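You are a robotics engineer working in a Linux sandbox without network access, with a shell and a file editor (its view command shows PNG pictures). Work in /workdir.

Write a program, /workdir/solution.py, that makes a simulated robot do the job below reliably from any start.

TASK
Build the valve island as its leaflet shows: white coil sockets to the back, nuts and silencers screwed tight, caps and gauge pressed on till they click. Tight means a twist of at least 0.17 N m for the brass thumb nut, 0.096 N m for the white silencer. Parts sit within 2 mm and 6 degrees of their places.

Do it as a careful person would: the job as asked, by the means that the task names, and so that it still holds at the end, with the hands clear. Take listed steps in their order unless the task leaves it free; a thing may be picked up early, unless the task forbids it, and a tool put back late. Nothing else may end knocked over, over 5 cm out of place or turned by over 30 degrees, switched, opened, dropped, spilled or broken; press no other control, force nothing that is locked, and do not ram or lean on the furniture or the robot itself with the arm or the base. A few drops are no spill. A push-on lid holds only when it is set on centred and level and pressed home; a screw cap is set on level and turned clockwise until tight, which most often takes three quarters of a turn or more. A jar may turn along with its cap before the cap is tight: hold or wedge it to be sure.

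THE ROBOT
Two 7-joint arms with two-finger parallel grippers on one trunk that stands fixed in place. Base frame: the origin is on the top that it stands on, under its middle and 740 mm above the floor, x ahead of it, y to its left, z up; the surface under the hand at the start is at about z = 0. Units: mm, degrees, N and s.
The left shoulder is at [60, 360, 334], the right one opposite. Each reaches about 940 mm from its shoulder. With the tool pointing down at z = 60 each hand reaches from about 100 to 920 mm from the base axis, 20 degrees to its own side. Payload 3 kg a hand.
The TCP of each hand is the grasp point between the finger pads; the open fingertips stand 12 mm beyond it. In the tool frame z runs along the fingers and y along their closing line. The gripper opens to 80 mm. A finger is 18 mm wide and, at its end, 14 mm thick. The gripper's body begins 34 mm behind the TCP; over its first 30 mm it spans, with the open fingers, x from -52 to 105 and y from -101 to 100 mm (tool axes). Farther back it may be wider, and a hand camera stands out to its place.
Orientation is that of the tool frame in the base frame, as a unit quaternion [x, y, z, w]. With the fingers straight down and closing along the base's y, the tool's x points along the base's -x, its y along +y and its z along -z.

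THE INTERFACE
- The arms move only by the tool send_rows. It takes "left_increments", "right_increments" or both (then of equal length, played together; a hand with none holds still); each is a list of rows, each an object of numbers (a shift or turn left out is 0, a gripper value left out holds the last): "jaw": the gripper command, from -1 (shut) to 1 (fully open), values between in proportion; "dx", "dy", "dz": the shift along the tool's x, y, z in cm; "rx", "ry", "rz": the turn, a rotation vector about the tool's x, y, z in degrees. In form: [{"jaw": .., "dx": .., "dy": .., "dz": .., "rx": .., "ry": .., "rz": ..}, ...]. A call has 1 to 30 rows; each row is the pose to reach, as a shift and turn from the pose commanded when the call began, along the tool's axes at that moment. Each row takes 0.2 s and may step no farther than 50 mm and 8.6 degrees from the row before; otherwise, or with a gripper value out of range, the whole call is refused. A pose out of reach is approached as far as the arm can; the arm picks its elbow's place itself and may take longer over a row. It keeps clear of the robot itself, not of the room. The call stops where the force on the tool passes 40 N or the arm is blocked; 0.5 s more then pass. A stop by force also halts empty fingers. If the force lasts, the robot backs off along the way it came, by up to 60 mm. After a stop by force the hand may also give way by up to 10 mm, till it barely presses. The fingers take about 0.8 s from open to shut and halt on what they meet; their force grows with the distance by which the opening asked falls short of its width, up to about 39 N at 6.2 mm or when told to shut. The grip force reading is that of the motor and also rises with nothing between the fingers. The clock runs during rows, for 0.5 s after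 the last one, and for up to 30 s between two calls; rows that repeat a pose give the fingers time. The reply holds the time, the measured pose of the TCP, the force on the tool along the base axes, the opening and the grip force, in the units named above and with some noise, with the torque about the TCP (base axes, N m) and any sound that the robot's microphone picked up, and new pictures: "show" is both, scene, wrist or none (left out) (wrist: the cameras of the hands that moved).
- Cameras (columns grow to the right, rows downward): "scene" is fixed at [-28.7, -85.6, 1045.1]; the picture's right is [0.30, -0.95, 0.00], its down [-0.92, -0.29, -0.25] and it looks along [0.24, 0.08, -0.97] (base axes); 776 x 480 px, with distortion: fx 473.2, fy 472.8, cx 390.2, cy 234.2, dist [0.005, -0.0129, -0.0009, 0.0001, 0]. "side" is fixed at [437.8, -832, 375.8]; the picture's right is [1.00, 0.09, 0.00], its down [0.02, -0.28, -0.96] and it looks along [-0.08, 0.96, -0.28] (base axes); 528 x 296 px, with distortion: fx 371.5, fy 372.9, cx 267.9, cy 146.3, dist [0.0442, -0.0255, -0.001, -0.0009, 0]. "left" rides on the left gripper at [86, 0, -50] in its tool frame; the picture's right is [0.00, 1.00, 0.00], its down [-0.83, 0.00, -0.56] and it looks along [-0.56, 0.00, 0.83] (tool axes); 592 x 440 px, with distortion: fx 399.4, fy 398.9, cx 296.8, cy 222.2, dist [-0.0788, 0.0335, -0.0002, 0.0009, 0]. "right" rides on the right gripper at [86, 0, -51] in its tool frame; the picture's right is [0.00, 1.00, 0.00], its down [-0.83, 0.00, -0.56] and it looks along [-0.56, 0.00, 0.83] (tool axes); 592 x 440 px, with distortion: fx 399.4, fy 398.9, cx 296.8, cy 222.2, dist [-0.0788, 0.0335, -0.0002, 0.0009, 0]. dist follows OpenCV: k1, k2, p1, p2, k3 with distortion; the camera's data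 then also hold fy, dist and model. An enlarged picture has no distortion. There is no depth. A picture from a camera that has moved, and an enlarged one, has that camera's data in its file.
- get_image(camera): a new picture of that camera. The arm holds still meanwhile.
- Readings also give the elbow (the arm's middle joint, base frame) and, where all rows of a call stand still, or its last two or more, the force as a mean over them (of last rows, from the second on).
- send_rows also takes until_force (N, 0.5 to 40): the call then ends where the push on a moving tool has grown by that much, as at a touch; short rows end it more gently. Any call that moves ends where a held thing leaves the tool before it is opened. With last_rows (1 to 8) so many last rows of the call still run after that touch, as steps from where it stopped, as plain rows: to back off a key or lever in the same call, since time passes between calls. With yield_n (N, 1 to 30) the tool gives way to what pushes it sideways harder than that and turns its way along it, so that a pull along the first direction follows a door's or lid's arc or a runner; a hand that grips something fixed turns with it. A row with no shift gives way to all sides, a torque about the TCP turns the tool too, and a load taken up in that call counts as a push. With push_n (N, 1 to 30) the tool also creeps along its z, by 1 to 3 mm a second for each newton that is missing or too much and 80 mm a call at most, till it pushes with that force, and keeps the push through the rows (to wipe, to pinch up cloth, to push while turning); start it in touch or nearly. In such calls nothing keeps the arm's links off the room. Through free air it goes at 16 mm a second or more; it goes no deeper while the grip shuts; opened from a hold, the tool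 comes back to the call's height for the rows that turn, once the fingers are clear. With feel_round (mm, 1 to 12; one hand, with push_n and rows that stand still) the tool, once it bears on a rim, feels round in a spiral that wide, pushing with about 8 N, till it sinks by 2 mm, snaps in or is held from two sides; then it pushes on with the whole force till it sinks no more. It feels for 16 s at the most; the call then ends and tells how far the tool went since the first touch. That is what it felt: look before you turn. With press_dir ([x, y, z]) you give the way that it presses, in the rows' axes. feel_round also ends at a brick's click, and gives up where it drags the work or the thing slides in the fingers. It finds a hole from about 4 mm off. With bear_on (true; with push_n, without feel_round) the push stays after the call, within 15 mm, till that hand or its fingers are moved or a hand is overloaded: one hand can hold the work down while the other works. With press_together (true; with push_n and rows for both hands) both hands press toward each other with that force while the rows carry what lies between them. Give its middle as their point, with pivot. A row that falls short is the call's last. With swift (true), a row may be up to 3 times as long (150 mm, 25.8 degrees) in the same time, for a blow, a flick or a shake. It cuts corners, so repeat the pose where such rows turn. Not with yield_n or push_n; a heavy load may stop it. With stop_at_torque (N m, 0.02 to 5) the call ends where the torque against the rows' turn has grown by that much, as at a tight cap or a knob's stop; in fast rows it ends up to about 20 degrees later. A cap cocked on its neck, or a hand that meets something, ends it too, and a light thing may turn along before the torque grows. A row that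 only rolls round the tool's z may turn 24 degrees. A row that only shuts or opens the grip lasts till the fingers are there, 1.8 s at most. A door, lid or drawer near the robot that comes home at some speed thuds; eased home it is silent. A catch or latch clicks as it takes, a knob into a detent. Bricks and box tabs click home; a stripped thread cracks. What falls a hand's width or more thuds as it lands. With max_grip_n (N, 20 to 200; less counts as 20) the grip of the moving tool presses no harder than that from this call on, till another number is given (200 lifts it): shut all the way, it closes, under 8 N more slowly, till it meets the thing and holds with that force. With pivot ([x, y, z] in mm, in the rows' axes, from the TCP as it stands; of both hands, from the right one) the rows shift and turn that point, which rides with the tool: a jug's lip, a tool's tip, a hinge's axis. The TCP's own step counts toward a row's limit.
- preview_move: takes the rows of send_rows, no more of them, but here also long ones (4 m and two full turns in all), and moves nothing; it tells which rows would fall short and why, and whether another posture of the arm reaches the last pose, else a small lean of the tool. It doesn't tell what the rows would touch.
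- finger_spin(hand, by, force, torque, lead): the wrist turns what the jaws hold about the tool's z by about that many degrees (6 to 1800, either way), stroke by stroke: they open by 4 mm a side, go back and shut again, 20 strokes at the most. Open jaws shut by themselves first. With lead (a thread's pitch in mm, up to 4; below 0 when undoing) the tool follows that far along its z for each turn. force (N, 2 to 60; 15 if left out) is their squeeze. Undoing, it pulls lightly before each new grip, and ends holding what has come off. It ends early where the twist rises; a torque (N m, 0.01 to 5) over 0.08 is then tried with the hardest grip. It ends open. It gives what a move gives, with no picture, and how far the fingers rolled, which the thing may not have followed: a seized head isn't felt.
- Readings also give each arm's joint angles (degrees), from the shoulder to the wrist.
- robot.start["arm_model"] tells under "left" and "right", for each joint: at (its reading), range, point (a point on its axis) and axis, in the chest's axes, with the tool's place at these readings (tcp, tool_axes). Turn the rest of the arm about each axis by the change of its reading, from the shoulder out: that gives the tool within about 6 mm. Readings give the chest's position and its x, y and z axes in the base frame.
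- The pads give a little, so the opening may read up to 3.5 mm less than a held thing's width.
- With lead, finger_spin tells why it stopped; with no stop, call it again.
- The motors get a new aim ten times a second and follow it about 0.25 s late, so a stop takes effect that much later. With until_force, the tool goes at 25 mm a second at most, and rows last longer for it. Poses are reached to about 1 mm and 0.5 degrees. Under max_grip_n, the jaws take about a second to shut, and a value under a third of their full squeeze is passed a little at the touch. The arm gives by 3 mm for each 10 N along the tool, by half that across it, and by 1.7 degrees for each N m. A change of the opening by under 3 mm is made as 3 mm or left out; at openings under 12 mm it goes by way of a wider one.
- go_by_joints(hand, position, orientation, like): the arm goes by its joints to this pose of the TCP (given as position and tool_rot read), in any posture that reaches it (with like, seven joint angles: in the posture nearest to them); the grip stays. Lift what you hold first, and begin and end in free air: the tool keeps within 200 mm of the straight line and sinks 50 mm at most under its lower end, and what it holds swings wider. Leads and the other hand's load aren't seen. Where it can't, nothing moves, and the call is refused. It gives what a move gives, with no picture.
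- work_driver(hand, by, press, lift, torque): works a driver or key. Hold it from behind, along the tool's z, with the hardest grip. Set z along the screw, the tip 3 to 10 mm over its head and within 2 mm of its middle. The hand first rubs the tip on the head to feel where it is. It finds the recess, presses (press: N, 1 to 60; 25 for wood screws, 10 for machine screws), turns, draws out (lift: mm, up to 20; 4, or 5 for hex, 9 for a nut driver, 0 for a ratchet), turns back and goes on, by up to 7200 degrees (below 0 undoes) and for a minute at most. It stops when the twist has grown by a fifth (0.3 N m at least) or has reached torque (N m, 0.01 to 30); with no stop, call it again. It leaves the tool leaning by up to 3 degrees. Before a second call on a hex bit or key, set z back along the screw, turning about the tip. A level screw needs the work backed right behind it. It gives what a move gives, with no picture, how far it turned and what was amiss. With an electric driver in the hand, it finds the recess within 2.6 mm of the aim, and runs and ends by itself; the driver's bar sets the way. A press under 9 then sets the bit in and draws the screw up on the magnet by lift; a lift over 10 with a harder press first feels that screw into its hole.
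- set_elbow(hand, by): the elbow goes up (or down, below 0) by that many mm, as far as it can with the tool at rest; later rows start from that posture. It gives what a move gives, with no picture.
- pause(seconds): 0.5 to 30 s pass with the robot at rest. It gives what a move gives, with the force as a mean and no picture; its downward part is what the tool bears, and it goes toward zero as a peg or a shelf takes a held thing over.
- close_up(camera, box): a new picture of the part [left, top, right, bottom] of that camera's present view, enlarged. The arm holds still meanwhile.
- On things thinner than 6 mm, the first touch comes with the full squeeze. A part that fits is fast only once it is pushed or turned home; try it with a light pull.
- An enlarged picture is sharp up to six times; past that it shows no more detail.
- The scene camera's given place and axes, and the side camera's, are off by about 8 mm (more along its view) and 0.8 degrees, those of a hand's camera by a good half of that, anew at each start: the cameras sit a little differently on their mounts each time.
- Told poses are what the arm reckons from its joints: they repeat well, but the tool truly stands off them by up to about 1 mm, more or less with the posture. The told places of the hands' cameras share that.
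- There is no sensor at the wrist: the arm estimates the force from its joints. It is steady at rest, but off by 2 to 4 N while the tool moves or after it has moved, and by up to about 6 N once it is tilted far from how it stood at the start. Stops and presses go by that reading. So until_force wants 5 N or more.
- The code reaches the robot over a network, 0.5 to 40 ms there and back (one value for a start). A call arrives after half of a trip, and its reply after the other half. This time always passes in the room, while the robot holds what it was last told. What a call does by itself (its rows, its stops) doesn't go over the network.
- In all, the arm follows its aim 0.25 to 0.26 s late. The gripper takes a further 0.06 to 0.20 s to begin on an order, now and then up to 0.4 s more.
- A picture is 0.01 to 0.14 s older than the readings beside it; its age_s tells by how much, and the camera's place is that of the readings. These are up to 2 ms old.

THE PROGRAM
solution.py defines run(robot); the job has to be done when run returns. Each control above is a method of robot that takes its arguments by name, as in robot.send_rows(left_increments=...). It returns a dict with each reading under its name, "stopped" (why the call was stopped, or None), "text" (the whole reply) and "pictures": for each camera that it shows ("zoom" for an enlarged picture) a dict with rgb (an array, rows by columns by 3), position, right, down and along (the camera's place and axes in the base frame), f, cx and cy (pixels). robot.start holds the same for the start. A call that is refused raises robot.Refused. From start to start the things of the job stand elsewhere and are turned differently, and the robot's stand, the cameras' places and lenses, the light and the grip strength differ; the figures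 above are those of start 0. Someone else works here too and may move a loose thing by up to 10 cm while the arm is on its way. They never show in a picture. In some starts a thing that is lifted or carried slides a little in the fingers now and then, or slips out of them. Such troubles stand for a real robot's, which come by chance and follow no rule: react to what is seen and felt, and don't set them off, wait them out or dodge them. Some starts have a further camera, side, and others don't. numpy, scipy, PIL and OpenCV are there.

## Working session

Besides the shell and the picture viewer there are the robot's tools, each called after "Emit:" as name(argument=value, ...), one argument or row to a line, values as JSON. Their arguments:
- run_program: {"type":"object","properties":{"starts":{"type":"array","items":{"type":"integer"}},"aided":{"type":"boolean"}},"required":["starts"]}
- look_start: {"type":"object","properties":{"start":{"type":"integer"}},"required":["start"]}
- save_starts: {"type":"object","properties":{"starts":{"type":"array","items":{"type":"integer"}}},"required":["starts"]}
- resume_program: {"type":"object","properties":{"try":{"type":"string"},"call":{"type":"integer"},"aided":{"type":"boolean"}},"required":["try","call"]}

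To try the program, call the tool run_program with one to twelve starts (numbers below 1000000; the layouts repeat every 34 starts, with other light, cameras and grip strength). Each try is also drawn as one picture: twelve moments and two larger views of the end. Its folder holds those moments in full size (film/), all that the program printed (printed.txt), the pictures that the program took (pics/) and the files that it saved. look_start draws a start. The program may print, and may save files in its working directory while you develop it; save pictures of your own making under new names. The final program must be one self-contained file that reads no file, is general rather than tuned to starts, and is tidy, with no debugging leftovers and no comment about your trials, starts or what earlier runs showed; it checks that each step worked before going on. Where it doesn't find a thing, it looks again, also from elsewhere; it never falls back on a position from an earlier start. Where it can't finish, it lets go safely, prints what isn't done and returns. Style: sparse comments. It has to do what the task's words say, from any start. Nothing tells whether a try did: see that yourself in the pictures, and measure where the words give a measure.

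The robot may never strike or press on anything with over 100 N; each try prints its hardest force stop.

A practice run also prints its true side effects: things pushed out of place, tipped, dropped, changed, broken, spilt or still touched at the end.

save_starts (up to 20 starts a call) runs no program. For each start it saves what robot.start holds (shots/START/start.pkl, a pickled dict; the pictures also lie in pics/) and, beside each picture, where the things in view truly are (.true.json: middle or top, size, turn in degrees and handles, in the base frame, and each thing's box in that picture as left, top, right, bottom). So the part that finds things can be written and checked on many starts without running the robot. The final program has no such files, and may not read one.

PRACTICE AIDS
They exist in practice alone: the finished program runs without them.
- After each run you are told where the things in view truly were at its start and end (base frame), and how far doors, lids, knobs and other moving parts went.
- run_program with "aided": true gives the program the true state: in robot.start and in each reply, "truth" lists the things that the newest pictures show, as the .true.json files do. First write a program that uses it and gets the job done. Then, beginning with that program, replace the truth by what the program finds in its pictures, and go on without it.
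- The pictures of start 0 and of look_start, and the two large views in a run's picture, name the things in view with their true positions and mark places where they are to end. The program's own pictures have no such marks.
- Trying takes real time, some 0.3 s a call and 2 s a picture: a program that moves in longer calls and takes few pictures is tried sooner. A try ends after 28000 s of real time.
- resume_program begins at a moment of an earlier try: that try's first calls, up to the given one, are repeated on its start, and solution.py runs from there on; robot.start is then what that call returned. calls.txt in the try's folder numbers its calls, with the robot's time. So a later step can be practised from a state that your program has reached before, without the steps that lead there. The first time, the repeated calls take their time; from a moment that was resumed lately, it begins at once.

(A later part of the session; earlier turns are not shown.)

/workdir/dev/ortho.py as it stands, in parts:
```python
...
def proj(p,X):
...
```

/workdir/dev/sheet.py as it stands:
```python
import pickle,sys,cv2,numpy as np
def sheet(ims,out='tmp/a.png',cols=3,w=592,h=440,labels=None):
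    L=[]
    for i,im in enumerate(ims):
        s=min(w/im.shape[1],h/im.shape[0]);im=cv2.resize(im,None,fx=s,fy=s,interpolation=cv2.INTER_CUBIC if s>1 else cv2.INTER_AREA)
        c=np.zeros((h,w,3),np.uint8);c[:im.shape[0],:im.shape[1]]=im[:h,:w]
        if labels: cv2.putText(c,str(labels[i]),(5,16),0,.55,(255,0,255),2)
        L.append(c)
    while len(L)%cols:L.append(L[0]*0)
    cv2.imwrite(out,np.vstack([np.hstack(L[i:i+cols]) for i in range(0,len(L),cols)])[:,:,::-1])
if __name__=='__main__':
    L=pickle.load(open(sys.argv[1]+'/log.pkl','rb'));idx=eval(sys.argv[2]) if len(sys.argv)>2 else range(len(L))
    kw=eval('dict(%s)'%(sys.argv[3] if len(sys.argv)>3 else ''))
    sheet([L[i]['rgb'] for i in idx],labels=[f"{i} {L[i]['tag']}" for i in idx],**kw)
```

View /workdir/tmp/a.png

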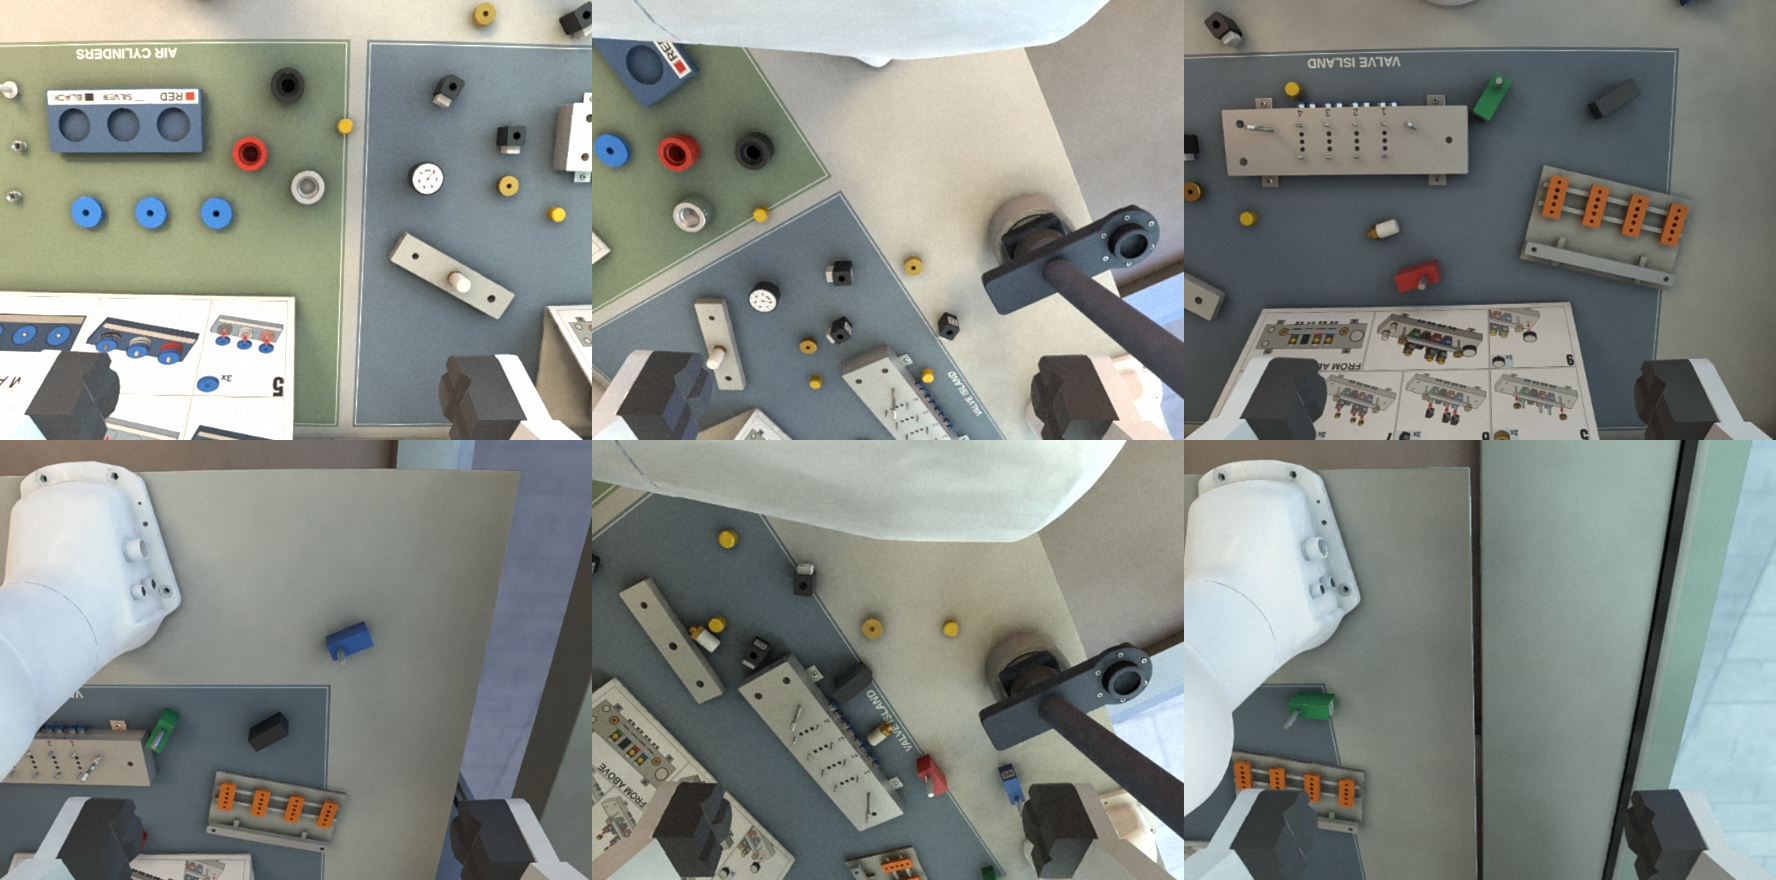

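```bash
cd /workdir; mkdir -p src; cat > src/p0_head.py <<'EOF'
"""Builds the valve island: seals, valves, bar, nuts, coils, caps, silencers, gauge."""
import cv2
import numpy as np
from scipy.optimize import least_squares
from scipy.spatial import cKDTree
from scipy.spatial.transform import Rotation

cv2.setNumThreads(1)
HANDS = ("left", "right")
UP = np.array([0.0, 0.0, 1.0])


class Trouble(Exception):
    """A step did not work; the caller may try another way."""


# ---------------------------------------------------------------- poses

def pose(xyz=(0, 0, 0), rot=None):
    T = np.eye(4)
    T[:3, 3] = xyz
    if rot is not None:
        T[:3, :3] = rot
    return T


def shift(x=0.0, y=0.0, z=0.0):
    return pose((x, y, z))


def turn(axis, degrees):
    return pose(rot=Rotation.from_euler(axis, degrees, degrees=True).as_matrix())


def twist(v):
    """Pose from a shift (mm) and a rotation vector (degrees)."""
    return pose(v[:3], Rotation.from_rotvec(np.radians(v[3:6])).as_matrix())


def untwist(T):
    return np.r_[T[:3, 3], np.degrees(Rotation.from_matrix(T[:3, :3]).as_rotvec())]


def inv(T):
    return pose(-T[:3, :3].T @ T[:3, 3], T[:3, :3].T)


def apply(T, points):
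    return np.asarray(points, float) @ T[:3, :3].T + T[:3, 3]


def unit(v):
    return v / np.maximum(np.linalg.norm(v, axis=-1, keepdims=True), 1e-9)


def wrap(degrees, period=360.0):
    return (degrees + period / 2) % period - period / 2


def yaw_of(T):
    return np.degrees(np.arctan2(T[1, 0], T[0, 0]))


def tilt_of(T):
    return np.degrees(np.arccos(np.clip(T[2, 2], -1, 1)))


def other(hand):
    return "left" if hand == "right" else "right"


DOWN = turn("y", 180)
EOF
cat > src/p1_kin.py <<'EOF'


# ---------------------------------------------------------------- arm model

def axis_rotations(axis, degrees):
    a = np.radians(degrees)[..., None, None]
    K = np.cross(np.eye(3), axis)
    return np.eye(3) + np.sin(a) * K + (1 - np.cos(a)) * (K @ K)


def angle_about(axis, u, v):
    """The turn about axis that takes u towards v."""
    along = (u @ axis) * (v @ axis)
    return np.degrees(np.arctan2(np.cross(u, v) @ axis, (u * v).sum(-1) - along))


def two_turns(a, b, u, v, branch):
    """Turns about a and b (at right angles) with Ra Rb u = v."""
    ca, cb = v @ a, u @ b
    rest = (u * u).sum(-1) - ca ** 2 - cb ** 2
    side = branch * np.sqrt(np.maximum(rest, 0))
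    mid = ca[:, None] * a + cb[:, None] * b + side[:, None] * np.cross(a, b)
    return angle_about(a, mid, v), angle_about(b, u, mid), rest > 0


def ball_row(a, b, radius, count):
    return [[*p, radius] for p in np.linspace(a, b, count)]


# Balls round the hand, in tool axes: body, camera, bracket, fingers.
HAND_BALLS = np.array(ball_row((0, -72, -68), (0, 72, -68), 36, 7) + [[92, 0, -56, 22], [58, 0, -82, 14]]
                      + ball_row((0, -30, -12), (0, 30, -12), 22, 3), float)
# The camera mast with its bracket, in the base frame.
MAST_BALLS = np.array([[0, 0, 20, 52], [0, 0, 75, 40]] + ball_row((-95, 0, 118), (38, 0, 118), 32, 5)
                      + ball_row((0, 0, 160), (0, 0, 900), 26, 22) + [[-60, 0, 900, 130]], float)


class Arm:
    """Kinematics of one arm, and balls that enclose its links."""

    def __init__(self, model, chest):
        self.limits = np.array(model["range"], float)
        self.axes = unit(np.array(model["axis"], float) @ chest[:3, :3].T)
        self.points = apply(chest, model["point"])
        self.tool = chest @ pose(model["tcp"], Rotation.from_matrix(np.array(model["tool_axes"]).T).as_matrix())
        # Restate the model with every joint at zero.
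        links = self.links(-np.array(model["at"], float)[None])[0]
        self.axes = np.array([T[:3, :3] @ a for T, a in zip(links, self.axes)])
        self.points = np.array([apply(T, p) for T, p in zip(links, self.points)])
        self.tool = links[6] @ self.tool
        p, a = self.points, self.axes
        self.shoulder, self.wrist = p[1], p[5]
        fore = p[5] - unit(a[4]) * ((p[5] - p[3]) @ a[4])
        along = unit(p[5] - fore)
        on_tool = lambda *xyz: apply(self.tool, xyz)
        balls = [
            ball_row(p[1] - 190 * UP, p[1], 62, 4) + ball_row(p[1] - 65 * a[1], p[1] + 65 * a[1], 62, 2),
            ball_row(p[1] + 60 * UP, p[2] - 60 * UP, 60, 4),
            ball_row(p[3] - 50 * a[3], p[3] + 50 * a[3], 60, 3) + [[*p[2], 55]],
            ball_row(fore + 40 * along, fore + 170 * along, 58, 3),
            ball_row(fore + 220 * along - 40 * a[5], p[5] - 75 * a[5], 42, 4) + [[*p[5], 52]],
            ball_row(on_tool(0, 0, -245), on_tool(0, 0, -195), 48, 2),
            ball_row(on_tool(0, 0, -165), on_tool(0, 0, -125), 46, 2) + [[*on_tool(0, -66, -128), 30],
                                                                        [*on_tool(0, 66, -128), 30]]
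            + [[*on_tool(*b[:3]), b[3]] for b in HAND_BALLS]]
        self.link_of = np.array([i for i, row in enumerate(balls) for _ in row])
        balls = np.array([b for row in balls for b in row])
        self.centres, self.radii = balls[:, :3], balls[:, 3]
        foot = p[1] * (1, 1, 0)
        self.foot = np.array(ball_row(foot + (0, 0, 20), foot + (0, 0, 100), 72, 3)
                             + ball_row(foot + (-50, 0, 40), foot + (-95, 0, 30), 85, 2))

    def links(self, q):
        out, T = np.empty((len(q), 7, 4, 4)), np.eye(4)
        for i in range(7):
            step = np.tile(np.eye(4), (len(q), 1, 1))
            step[:, :3, :3] = axis_rotations(self.axes[i], q[:, i])
            step[:, :3, 3] = self.points[i] - step[:, :3, :3] @ self.points[i]
            out[:, i] = T = T @ step
        return out

    def tools(self, q):
        return self.links(np.atleast_2d(q))[:, 6] @ self.tool

    def balls(self, q):
        T = self.links(np.atleast_2d(q))[:, self.link_of]
        return np.einsum("nbij,bj->nbi", T[..., :3, :3], self.centres) + T[..., :3, 3]

    def postures(self, T, step=4.0, margin=3.0):
        """All joint solutions for a tool pose, one family member per step of the last joint."""
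        a, p = self.axes, self.points
        q7 = np.arange(self.limits[6, 0] + margin, self.limits[6, 1] - margin, step)
        R7 = axis_rotations(a[6], q7)
        whole = T @ inv(self.tool)
        seen = np.einsum("nij,j->ni", R7, apply(inv(whole), self.shoulder) - p[6]) + p[6] - self.wrist
        upper, lower = self.shoulder - p[3], self.wrist - p[3]
        lu, ll = np.linalg.norm(upper), np.linalg.norm(lower)
        cos = (lu ** 2 + ll ** 2 - (seen ** 2).sum(1)) / (2 * lu * ll)
        q4 = (angle_about(a[3], lower, upper) - np.degrees(np.arccos(np.clip(cos, -1, 1)))) % 360
        R4 = axis_rotations(a[3], q4)
        wanted = np.einsum("nji,j->ni", R4, upper) - lower
        found = []
        for wrist_branch in (1, -1):
            q5, q6, ok = two_turns(a[4], a[5], seen, wanted, wrist_branch)
            rest = R4 @ axis_rotations(a[4], q5) @ axis_rotations(a[5], q6) @ R7
            R123 = whole[:3, :3] @ rest.transpose(0, 2, 1)
            for shoulder_branch in (1, -1):
                q1, q2, _ = two_turns(a[0], a[1], np.tile(a[2], (len(q7), 1)), R123 @ a[2], shoulder_branch)
                R3 = (axis_rotations(a[0], q1) @ axis_rotations(a[1], q2)).transpose(0, 2, 1) @ R123
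                q3 = angle_about(a[2], a[1], R3 @ a[1])
                found.append(np.c_[q1, q2, q3, q4, q5, q6, q7][ok & (abs(cos) < 1)])
        q = np.vstack(found)
        return q[self.slack(q) > margin]

    def slack(self, q):
        return np.minimum(q - self.limits[:, 0], self.limits[:, 1] - q).min(-1)

    def own_gap(self, q, balls=None):
        """Least distance of the moving links to the arm's own foot and first links, and to the mast."""
        balls = self.balls(q) if balls is None else balls
        far, near = self.link_of >= 4, self.link_of <= 1
        gap = ball_gap(balls[:, far], self.radii[far], balls[:, near], self.radii[near])
        gap = np.minimum(gap, ball_gap(balls[:, far], self.radii[far], self.foot[:, :3], self.foot[:, 3]))
        hand, fore = np.arange(len(far)) >= len(far) - len(HAND_BALLS), (self.link_of == 3) | (self.link_of == 4)
        gap = np.minimum(gap, ball_gap(balls[:, hand], self.radii[hand], balls[:, fore], self.radii[fore]) + 10)
        out = self.link_of >= 2
        return np.minimum(gap, ball_gap(balls[:, out], self.radii[out], MAST_BALLS[:, :3], MAST_BALLS[:, 3]))


def ball_gap(a, ra, b, rb):
    square = (a * a).sum(-1)[..., :, None] + (b * b).sum(-1)[..., None, :] - 2 * a @ np.swapaxes(b, -1, -2)
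    return (np.sqrt(np.maximum(square, 0)) - ra[:, None] - rb).min((-1, -2))
EOF
cat > dev/build.py <<'EOF'
import glob,sys
def text(extra=()):
    return ''.join(open(f).read() for f in sorted(glob.glob('/workdir/src/p*.py'))+list(extra))
if __name__=='__main__':
    open('/workdir/solution.py','w').write(text(sys.argv[1:]))
EOF
cat > dev/lib.py <<'EOF'
import sys,pickle,json,time,glob
sys.path.insert(0,'/workdir/dev')
for _f in sorted(glob.glob('/workdir/src/p*.py')): exec(compile(open(_f).read(),_f,'exec'))
from sheet import sheet
np.set_printoptions(precision=2,suppress=True,linewidth=200)
def start(s): return pickle.load(open(f'/workdir/shots/{s}/start.pkl','rb'))
def things(s):
    seen={}
    for f in glob.glob(f'/workdir/shots/{s}/pics/*.true.json'):
        for t in json.load(open(f))['things']: seen[(t['name'],tuple(t['centre']))]=t
    return list(seen.values())
def arms(s=0):
    d=start(s);c=pose(d['chest position'],np.array(d['chest axes']).T)
    return {h:Arm(d['arm_model'][h],c) for h in HANDS}
EOF
python3 - <<'EOF'
import sys;sys.path.insert(0,'dev')
from lib import *
A=arms(10)
for h in HANDS: print(A[h].axes,A[h].points,A[h].tool,sep='\n')
L=pickle.load(open('runs/005_start44/log.pkl','rb'))+pickle.load(open('runs/005_start22/log.pkl','rb'))
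for p in L[::3]:
  for h in HANDS[1:]:
    r=p['read'];q=np.array(r[h+'_joint angles']);T=pose(r[h+'_position'],Rotation.from_quat(r[h+'_tool_rot']).as_matrix())
    t=time.time();Q=A[h].postures(T,1);t=time.time()-t
    e=np.abs(Q-q).max(1).min() if len(Q) else None
    print(untwist(inv(T)@A[h].tools(q)[0]),len(Q),e,np.abs(A[h].tools(Q)-T).max(),A[h].own_gap(q),round(t,4))
for q in [[47.9,18.8,26.0,150.8,-34.4,14.5,6.3],[78.2,-4.4,-80.6,173.8,-30.7,8.2,-97.0],[-44.6,-91.2,65.2,173.9,65.6,93.5,-105.2]]: print(A['right'].own_gap(np.array(q)))
EOF
```

```text
[[ 0.  0. -1.]
 [ 0.  1. -0.]
 [ 0. -0. -1.]
 [ 0.  1. -0.]
 [-0. -0. -1.]
 [ 0.  1.  0.]
 [-0.  0. -1.]]
[[  60.    360.    334.1 ]
 [  60.    360.    334.1 ]
 [  60.06  360.04  650.17]
 [ 142.5   359.98  650.11]
 [  60.01  360.   1034.05]
 [  60.01  360.   1034.05]
 [ -27.99  359.96 1141.09]]
[[   1.      0.      0.    -28.05]
 [  -0.      1.     -0.    359.94]
 [  -0.      0.      1.   1241.09]
 [   0.      0.      0.      1.  ]]
[[ 0.  0.  1.]
 [ 0.  1. -0.]
 [ 0. -0.  1.]
 [-0.  1.  0.]
 [ 0. -0.  1.]
 [-0.  1.  0.]
 [ 0. -0.  1.]]
[[  60.   -360.    334.1 ]
 [  60.   -360.    334.1 ]
 [  60.02 -360.03  650.09]
 [ 142.47 -360.04  650.12]
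 [  59.95 -360.02 1034.17]
 [  59.95 -360.02 1034.17]
 [ -28.05 -360.02 1141.19]]
[[   1.     -0.      0.    -28.04]
 [   0.      1.     -0.   -360.09]
 [  -0.      0.      1.   1241.19]
 [   0.      0.      0.      1.  ]]
[-0.01  0.02  0.01 -0.04  0.04  0.04] 196 0.39664360505506124 0.044902718103742245 [72.71] 0.0029
[-0.29  0.22  0.05 -0.02  0.06 -0.04] 196 0.5401297204667266 0.04496836471082588 [62.1] 0.0022
[-0.29  0.22  0.05 -0.02  0.06 -0.04] 196 0.5401297204667266 0.04496836471082588 [62.1] 0.0021
[-0.51 -0.13  0.14  0.03  0.06  0.  ] 201 0.6697055895973492 0.04464005343737654 [62.45] 0.0021
[ 0.31  0.77 -0.21 -0.02  0.01  0.08] 222 0.8467460141753662 0.05494565015533226 [84.17] 0.0022
[ 0.15  0.11 -0.04 -0.04 -0.15 -0.01] 218 0.7967697125656699 0.056077056510105194 [83.36] 0.0021
[ 0.57 -0.29  0.09 -0.07 -0.06  0.09] 77 2.680117823320586 0.06741071009852817 [49.78] 0.002
[ 0.28 -0.22  0.16 -0.02 -0.02  0.03] 171 0.248664955617393 0.041746828504585665 [66.] 0.0021
[ 0.37 -0.27  0.17 -0.02 -0.02  0.03] 172 0.24374899970615616 0.04174706096213754 [66.] 0.002
[-30.98]
[39.23]
[-21.83]
```

```bash
cd /workdir; cat > dev/reach.py <<'EOF'
from lib import *
A=arms(10)
def best(h,xy,z,yaws,tilt=0):
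    out=[]
    for y in yaws:
        T=shift(*xy,z)@turn('z',y)@DOWN@turn('y',tilt)
        Q=A[h].postures(T,8,5)
        Q=Q[(Q[:,3]>28)]
        if not len(Q): out.append(-99);continue
        B=A[h].balls(Q);g=A[h].own_gap(Q,B)
        o=A[other(h)];ob=np.vstack([o.foot,[[*o.shoulder[:2],zz,62] for zz in(140,200,260,334,400)]])
        m=A[h].link_of>=2
        g=np.minimum(g,ball_gap(B[:,m],A[h].radii[m],ob[:,:3],ob[:,3]))
        out.append(g.max())
    return np.array(out)
if __name__=='__main__':
  for s in range(34):
    for t in things(s):
        n=t['name'];c=t['centre'][:2]
        z={'valve':52,'block':22,'plate':23,'bar':23,'coil':22,'nut':13,'cap':13}[n.split()[-1]]
        yaws=np.arange(0,360,30) if n.split()[-1] in('valve','nut','cap') else t['yaw']+np.array([0,180]) if n.split()[-1] in('plate','bar') else t['yaw']+np.arange(4)*90
        g=[best(h,c,z,yaws).max() for h in HANDS]
        if max(g)<30: print(s,n,c,np.round(g),[int(np.hypot(c[0]-60,c[1]-y)) for y in(360,-360)])
EOF
cd dev; time python3 reach.py
```

```text
0 red valve [191.0, 319.0] [-99.  28.] [137, 691]
0 solenoid coil [189.0, -304.0] [-4. -4.] [676, 140]
3 green valve [151.0, 284.0] [-99.   9.] [118, 650]
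3 solenoid coil [190.0, -264.0] [15. 15.] [637, 161]
3 brass thumb nut [108.0, 2.0] [-5. -5.] [361, 365]
5 yellow coil cap [58.0, -100.0] [11. 26.] [460, 260]
7 green valve [123.0, 251.0] [-99.  17.] [125, 614]
7 solenoid coil [174.0, -279.0] [ 30. -37.] [649, 139]
8 black blanking block [33.0, 100.0] [24. 24.] [261, 460]
8 solenoid coil [201.0, -284.0] [15. 15.] [659, 160]
8 brass thumb nut [180.0, -332.0] [ 11. -99.] [702, 123]
9 green valve [84.0, -6.0] [-22. -22.] [366, 354]
10 black blanking block [161.0, 301.0] [-99. -12.] [116, 668]
11 black blanking block [118.0, 15.0] [1. 1.] [349, 379]
12 brass thumb nut [64.0, -78.0] [7. 7.] [438, 282]
13 red valve [129.0, 478.0] [-99 -99] [136, 840]
13 brass thumb nut [93.0, -64.0] [9. 9.] [425, 297]
14 green valve [178.0, 435.0] [-99 -99] [139, 803]
14 black blanking block [194.0, 323.0] [-99.  15.] [139, 696]
14 brass thumb nut [113.0, -239.0] [ 20. -99.] [601, 132]
14 yellow coil cap [94.0, -87.0] [27. 27.] [448, 275]
15 green valve [116.0, 460.0] [-99 -99] [114, 821]
16 yellow coil cap [124.0, 6.0] [11. 11.] [359, 371]
19 green valve [185.0, 387.0] [-99.  19.] [127, 757]
19 yellow coil cap [78.0, -4.0] [-33. -33.] [364, 356]
23 orange seal plate [253.0, 312.0] [25. 25.] [198, 699]
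23 orange seal plate [225.0, 267.0] [10. 10.] [189, 648]
24 brass thumb nut [75.0, 81.0] [13. 13.] [279, 441]
25 green valve [113.0, 31.0] [13. 13.] [333, 394]
26 green valve [90.0, 41.0] [-2. -2.] [320, 402]
26 black blanking block [35.0, 161.0] [18. 18.] [200, 521]
28 solenoid coil [190.0, -261.0] [20. 20.] [634, 163]
real	0m14.830s
user	0m14.909s
sys	0m0.076s
```

```bash
cd /workdir
cat > dev/col.py <<'EOF'
from lib import *
from ortho import proj
import collections
S=collections.defaultdict(list)
for s in range(34):
  d=start(s)
  for cam in('scene','side','left','right'):
    p=d['pictures'][cam];im=p['rgb'].astype(float)
    T=json.load(open(f'/workdir/shots/{s}/pics/000_{cam}.true.json'))['things']
    rack=[t for t in things(s) if t['name']=='clamp bar'][0]['centre']
    X=np.array([[x,y,0] for x in range(220,480,6) for y in range(int(rack[1])-500,int(rack[1])+50,6)],float)
    uv=proj(p,X).round().astype(int);k=(uv>=0).all(1)&(uv[:,0]<im.shape[1])&(uv[:,1]<im.shape[0])
    if k.sum()<300 or cam=='side': continue
    c=im[uv[k,1],uv[k,0]];l=c.mean(1);c=c[(l<np.percentile(l,45))&(l>np.percentile(l,10))];mat=np.median(c,0)
    S['mat'].append((s,cam,mat,mat))
    for t in T:
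        b=t['box'];u,v=(b[0]+b[2])/2,(b[1]+b[3])/2;w,h=(b[2]-b[0])*.25,(b[3]-b[1])*.25
        pt=im[int(v-h):int(v+h)+1,int(u-w):int(u+w)+1].reshape(-1,3)
        if t['name'].split()[0] not in('black','solenoid','clamp'): 
            sat=pt.max(1)-pt.min(1);pt=pt[sat>=np.percentile(sat,50)]
        S[t['name']].append((s,cam,np.median(pt,0),mat))
for n,l in S.items():
    C=np.array([x[2] for x in l]);M=np.array([x[3] for x in l])
    f=lambda C:np.c_[np.log((C[:,0]+8)/(C[:,1]+8)),np.log((C[:,2]+8)/(C[:,1]+8)),np.log(C.mean(1)+8)]
    print(n,len(l),'raw',np.percentile(f(C),[10,50,90],axis=0).T.ravel(),'rel',np.percentile(f(C)-f(M),[10,50,90],axis=0).T.ravel(),np.median(C,0))
print(np.array([x[2] for x in S['mat'] if x[1]=='scene']).astype(int).tolist())
EOF
cd dev; python3 col.py; python3 - <<'EOF'
from lib import *
P='/workdir/runs/003_start10/pics/';rd=lambda f:cv2.imread(f)[:,:,::-1]
a=rd(P+'008_zoom.png');b=rd(P+'007_zoom.png');L=pickle.load(open('/workdir/runs/005_start10/log.pkl','rb'));K=pickle.load(open('/workdir/runs/005_start44/log.pkl','rb'))
sheet([a[20:180,590:750],a[255:435,400:660],b[20:170,285:420],L[6]['rgb'][170:290,470:592],L[6]['rgb'][150:270,10:130],L[4]['rgb'][170:370,200:420],K[6]['rgb'][0:150,270:400],K[7]['rgb'][20:340,160:510]],'/workdir/tmp/a.png',cols=4,w=420,h=420)
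EOF
```

```text
Traceback (most recent call last):
  File "/workdir/dev/col.py", line 17, in <module>
    b=t['box'];u,v=(b[0]+b[2])/2,(b[1]+b[3])/2;w,h=(b[2]-b[0])*.25,(b[3]-b[1])*.25
      ~^^^^^^^
KeyError: 'box'
```

View /workdir/tmp/a.png

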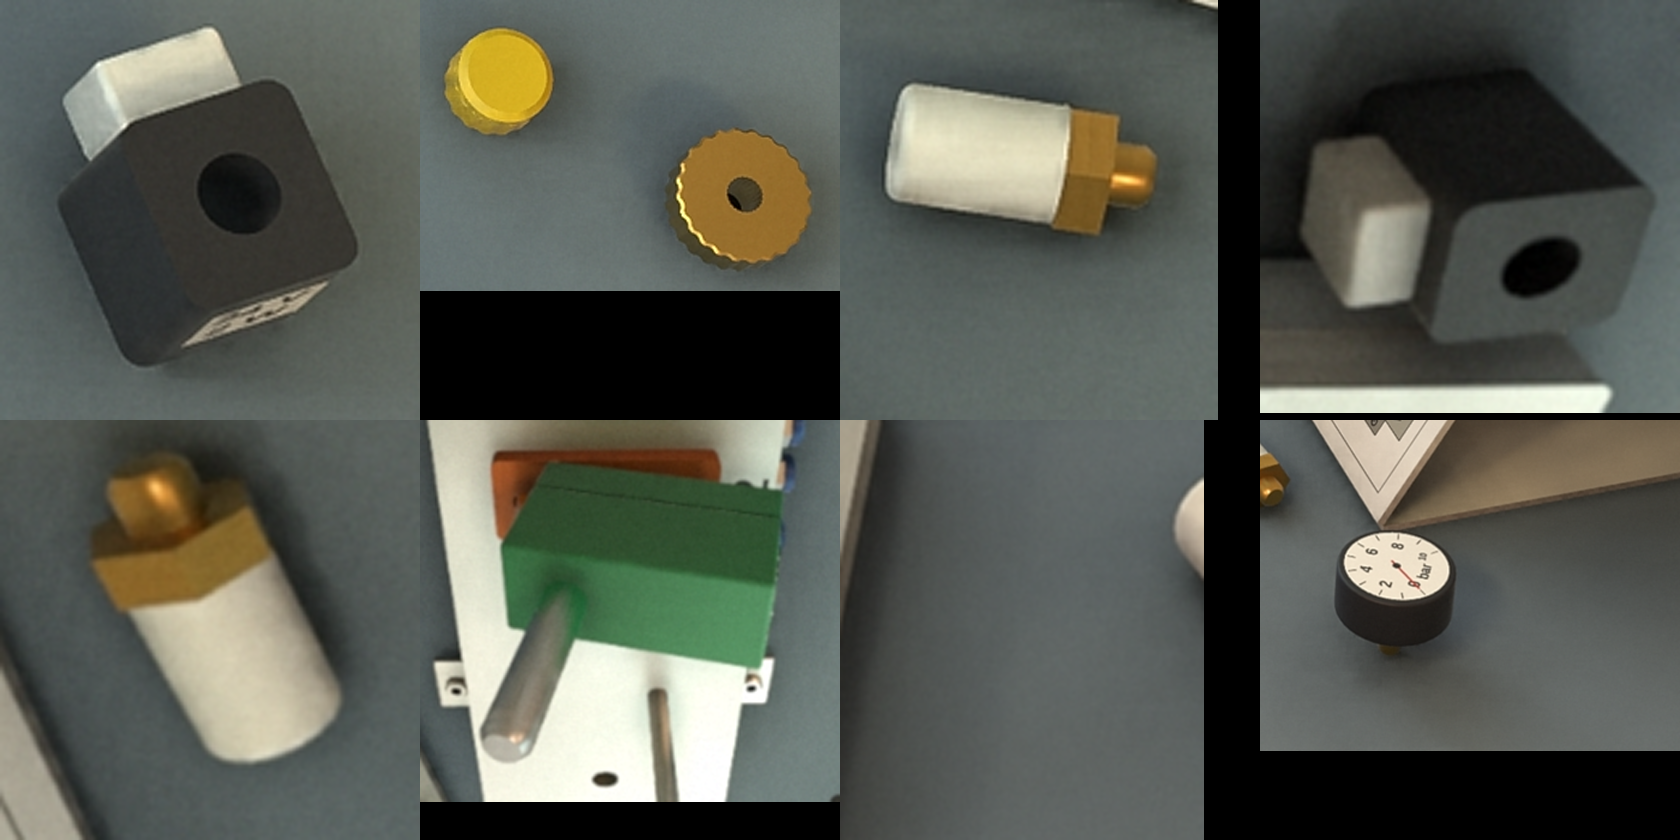

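```bash
cd /workdir; ls; ls dev src runs
```

```text
dev
pics
runs
shots
solution.py
src
start0
tmp
dev:
ba0.py
ba1.py
ba2.py
base0.py
build.py
col.py
lib.py
ortho.py
reach.py
sheet.py

runs:
003_start10
004_start10
005_start10
005_start22
005_start44
005_start5

src:
p0_head.py
p1_kin.py
```

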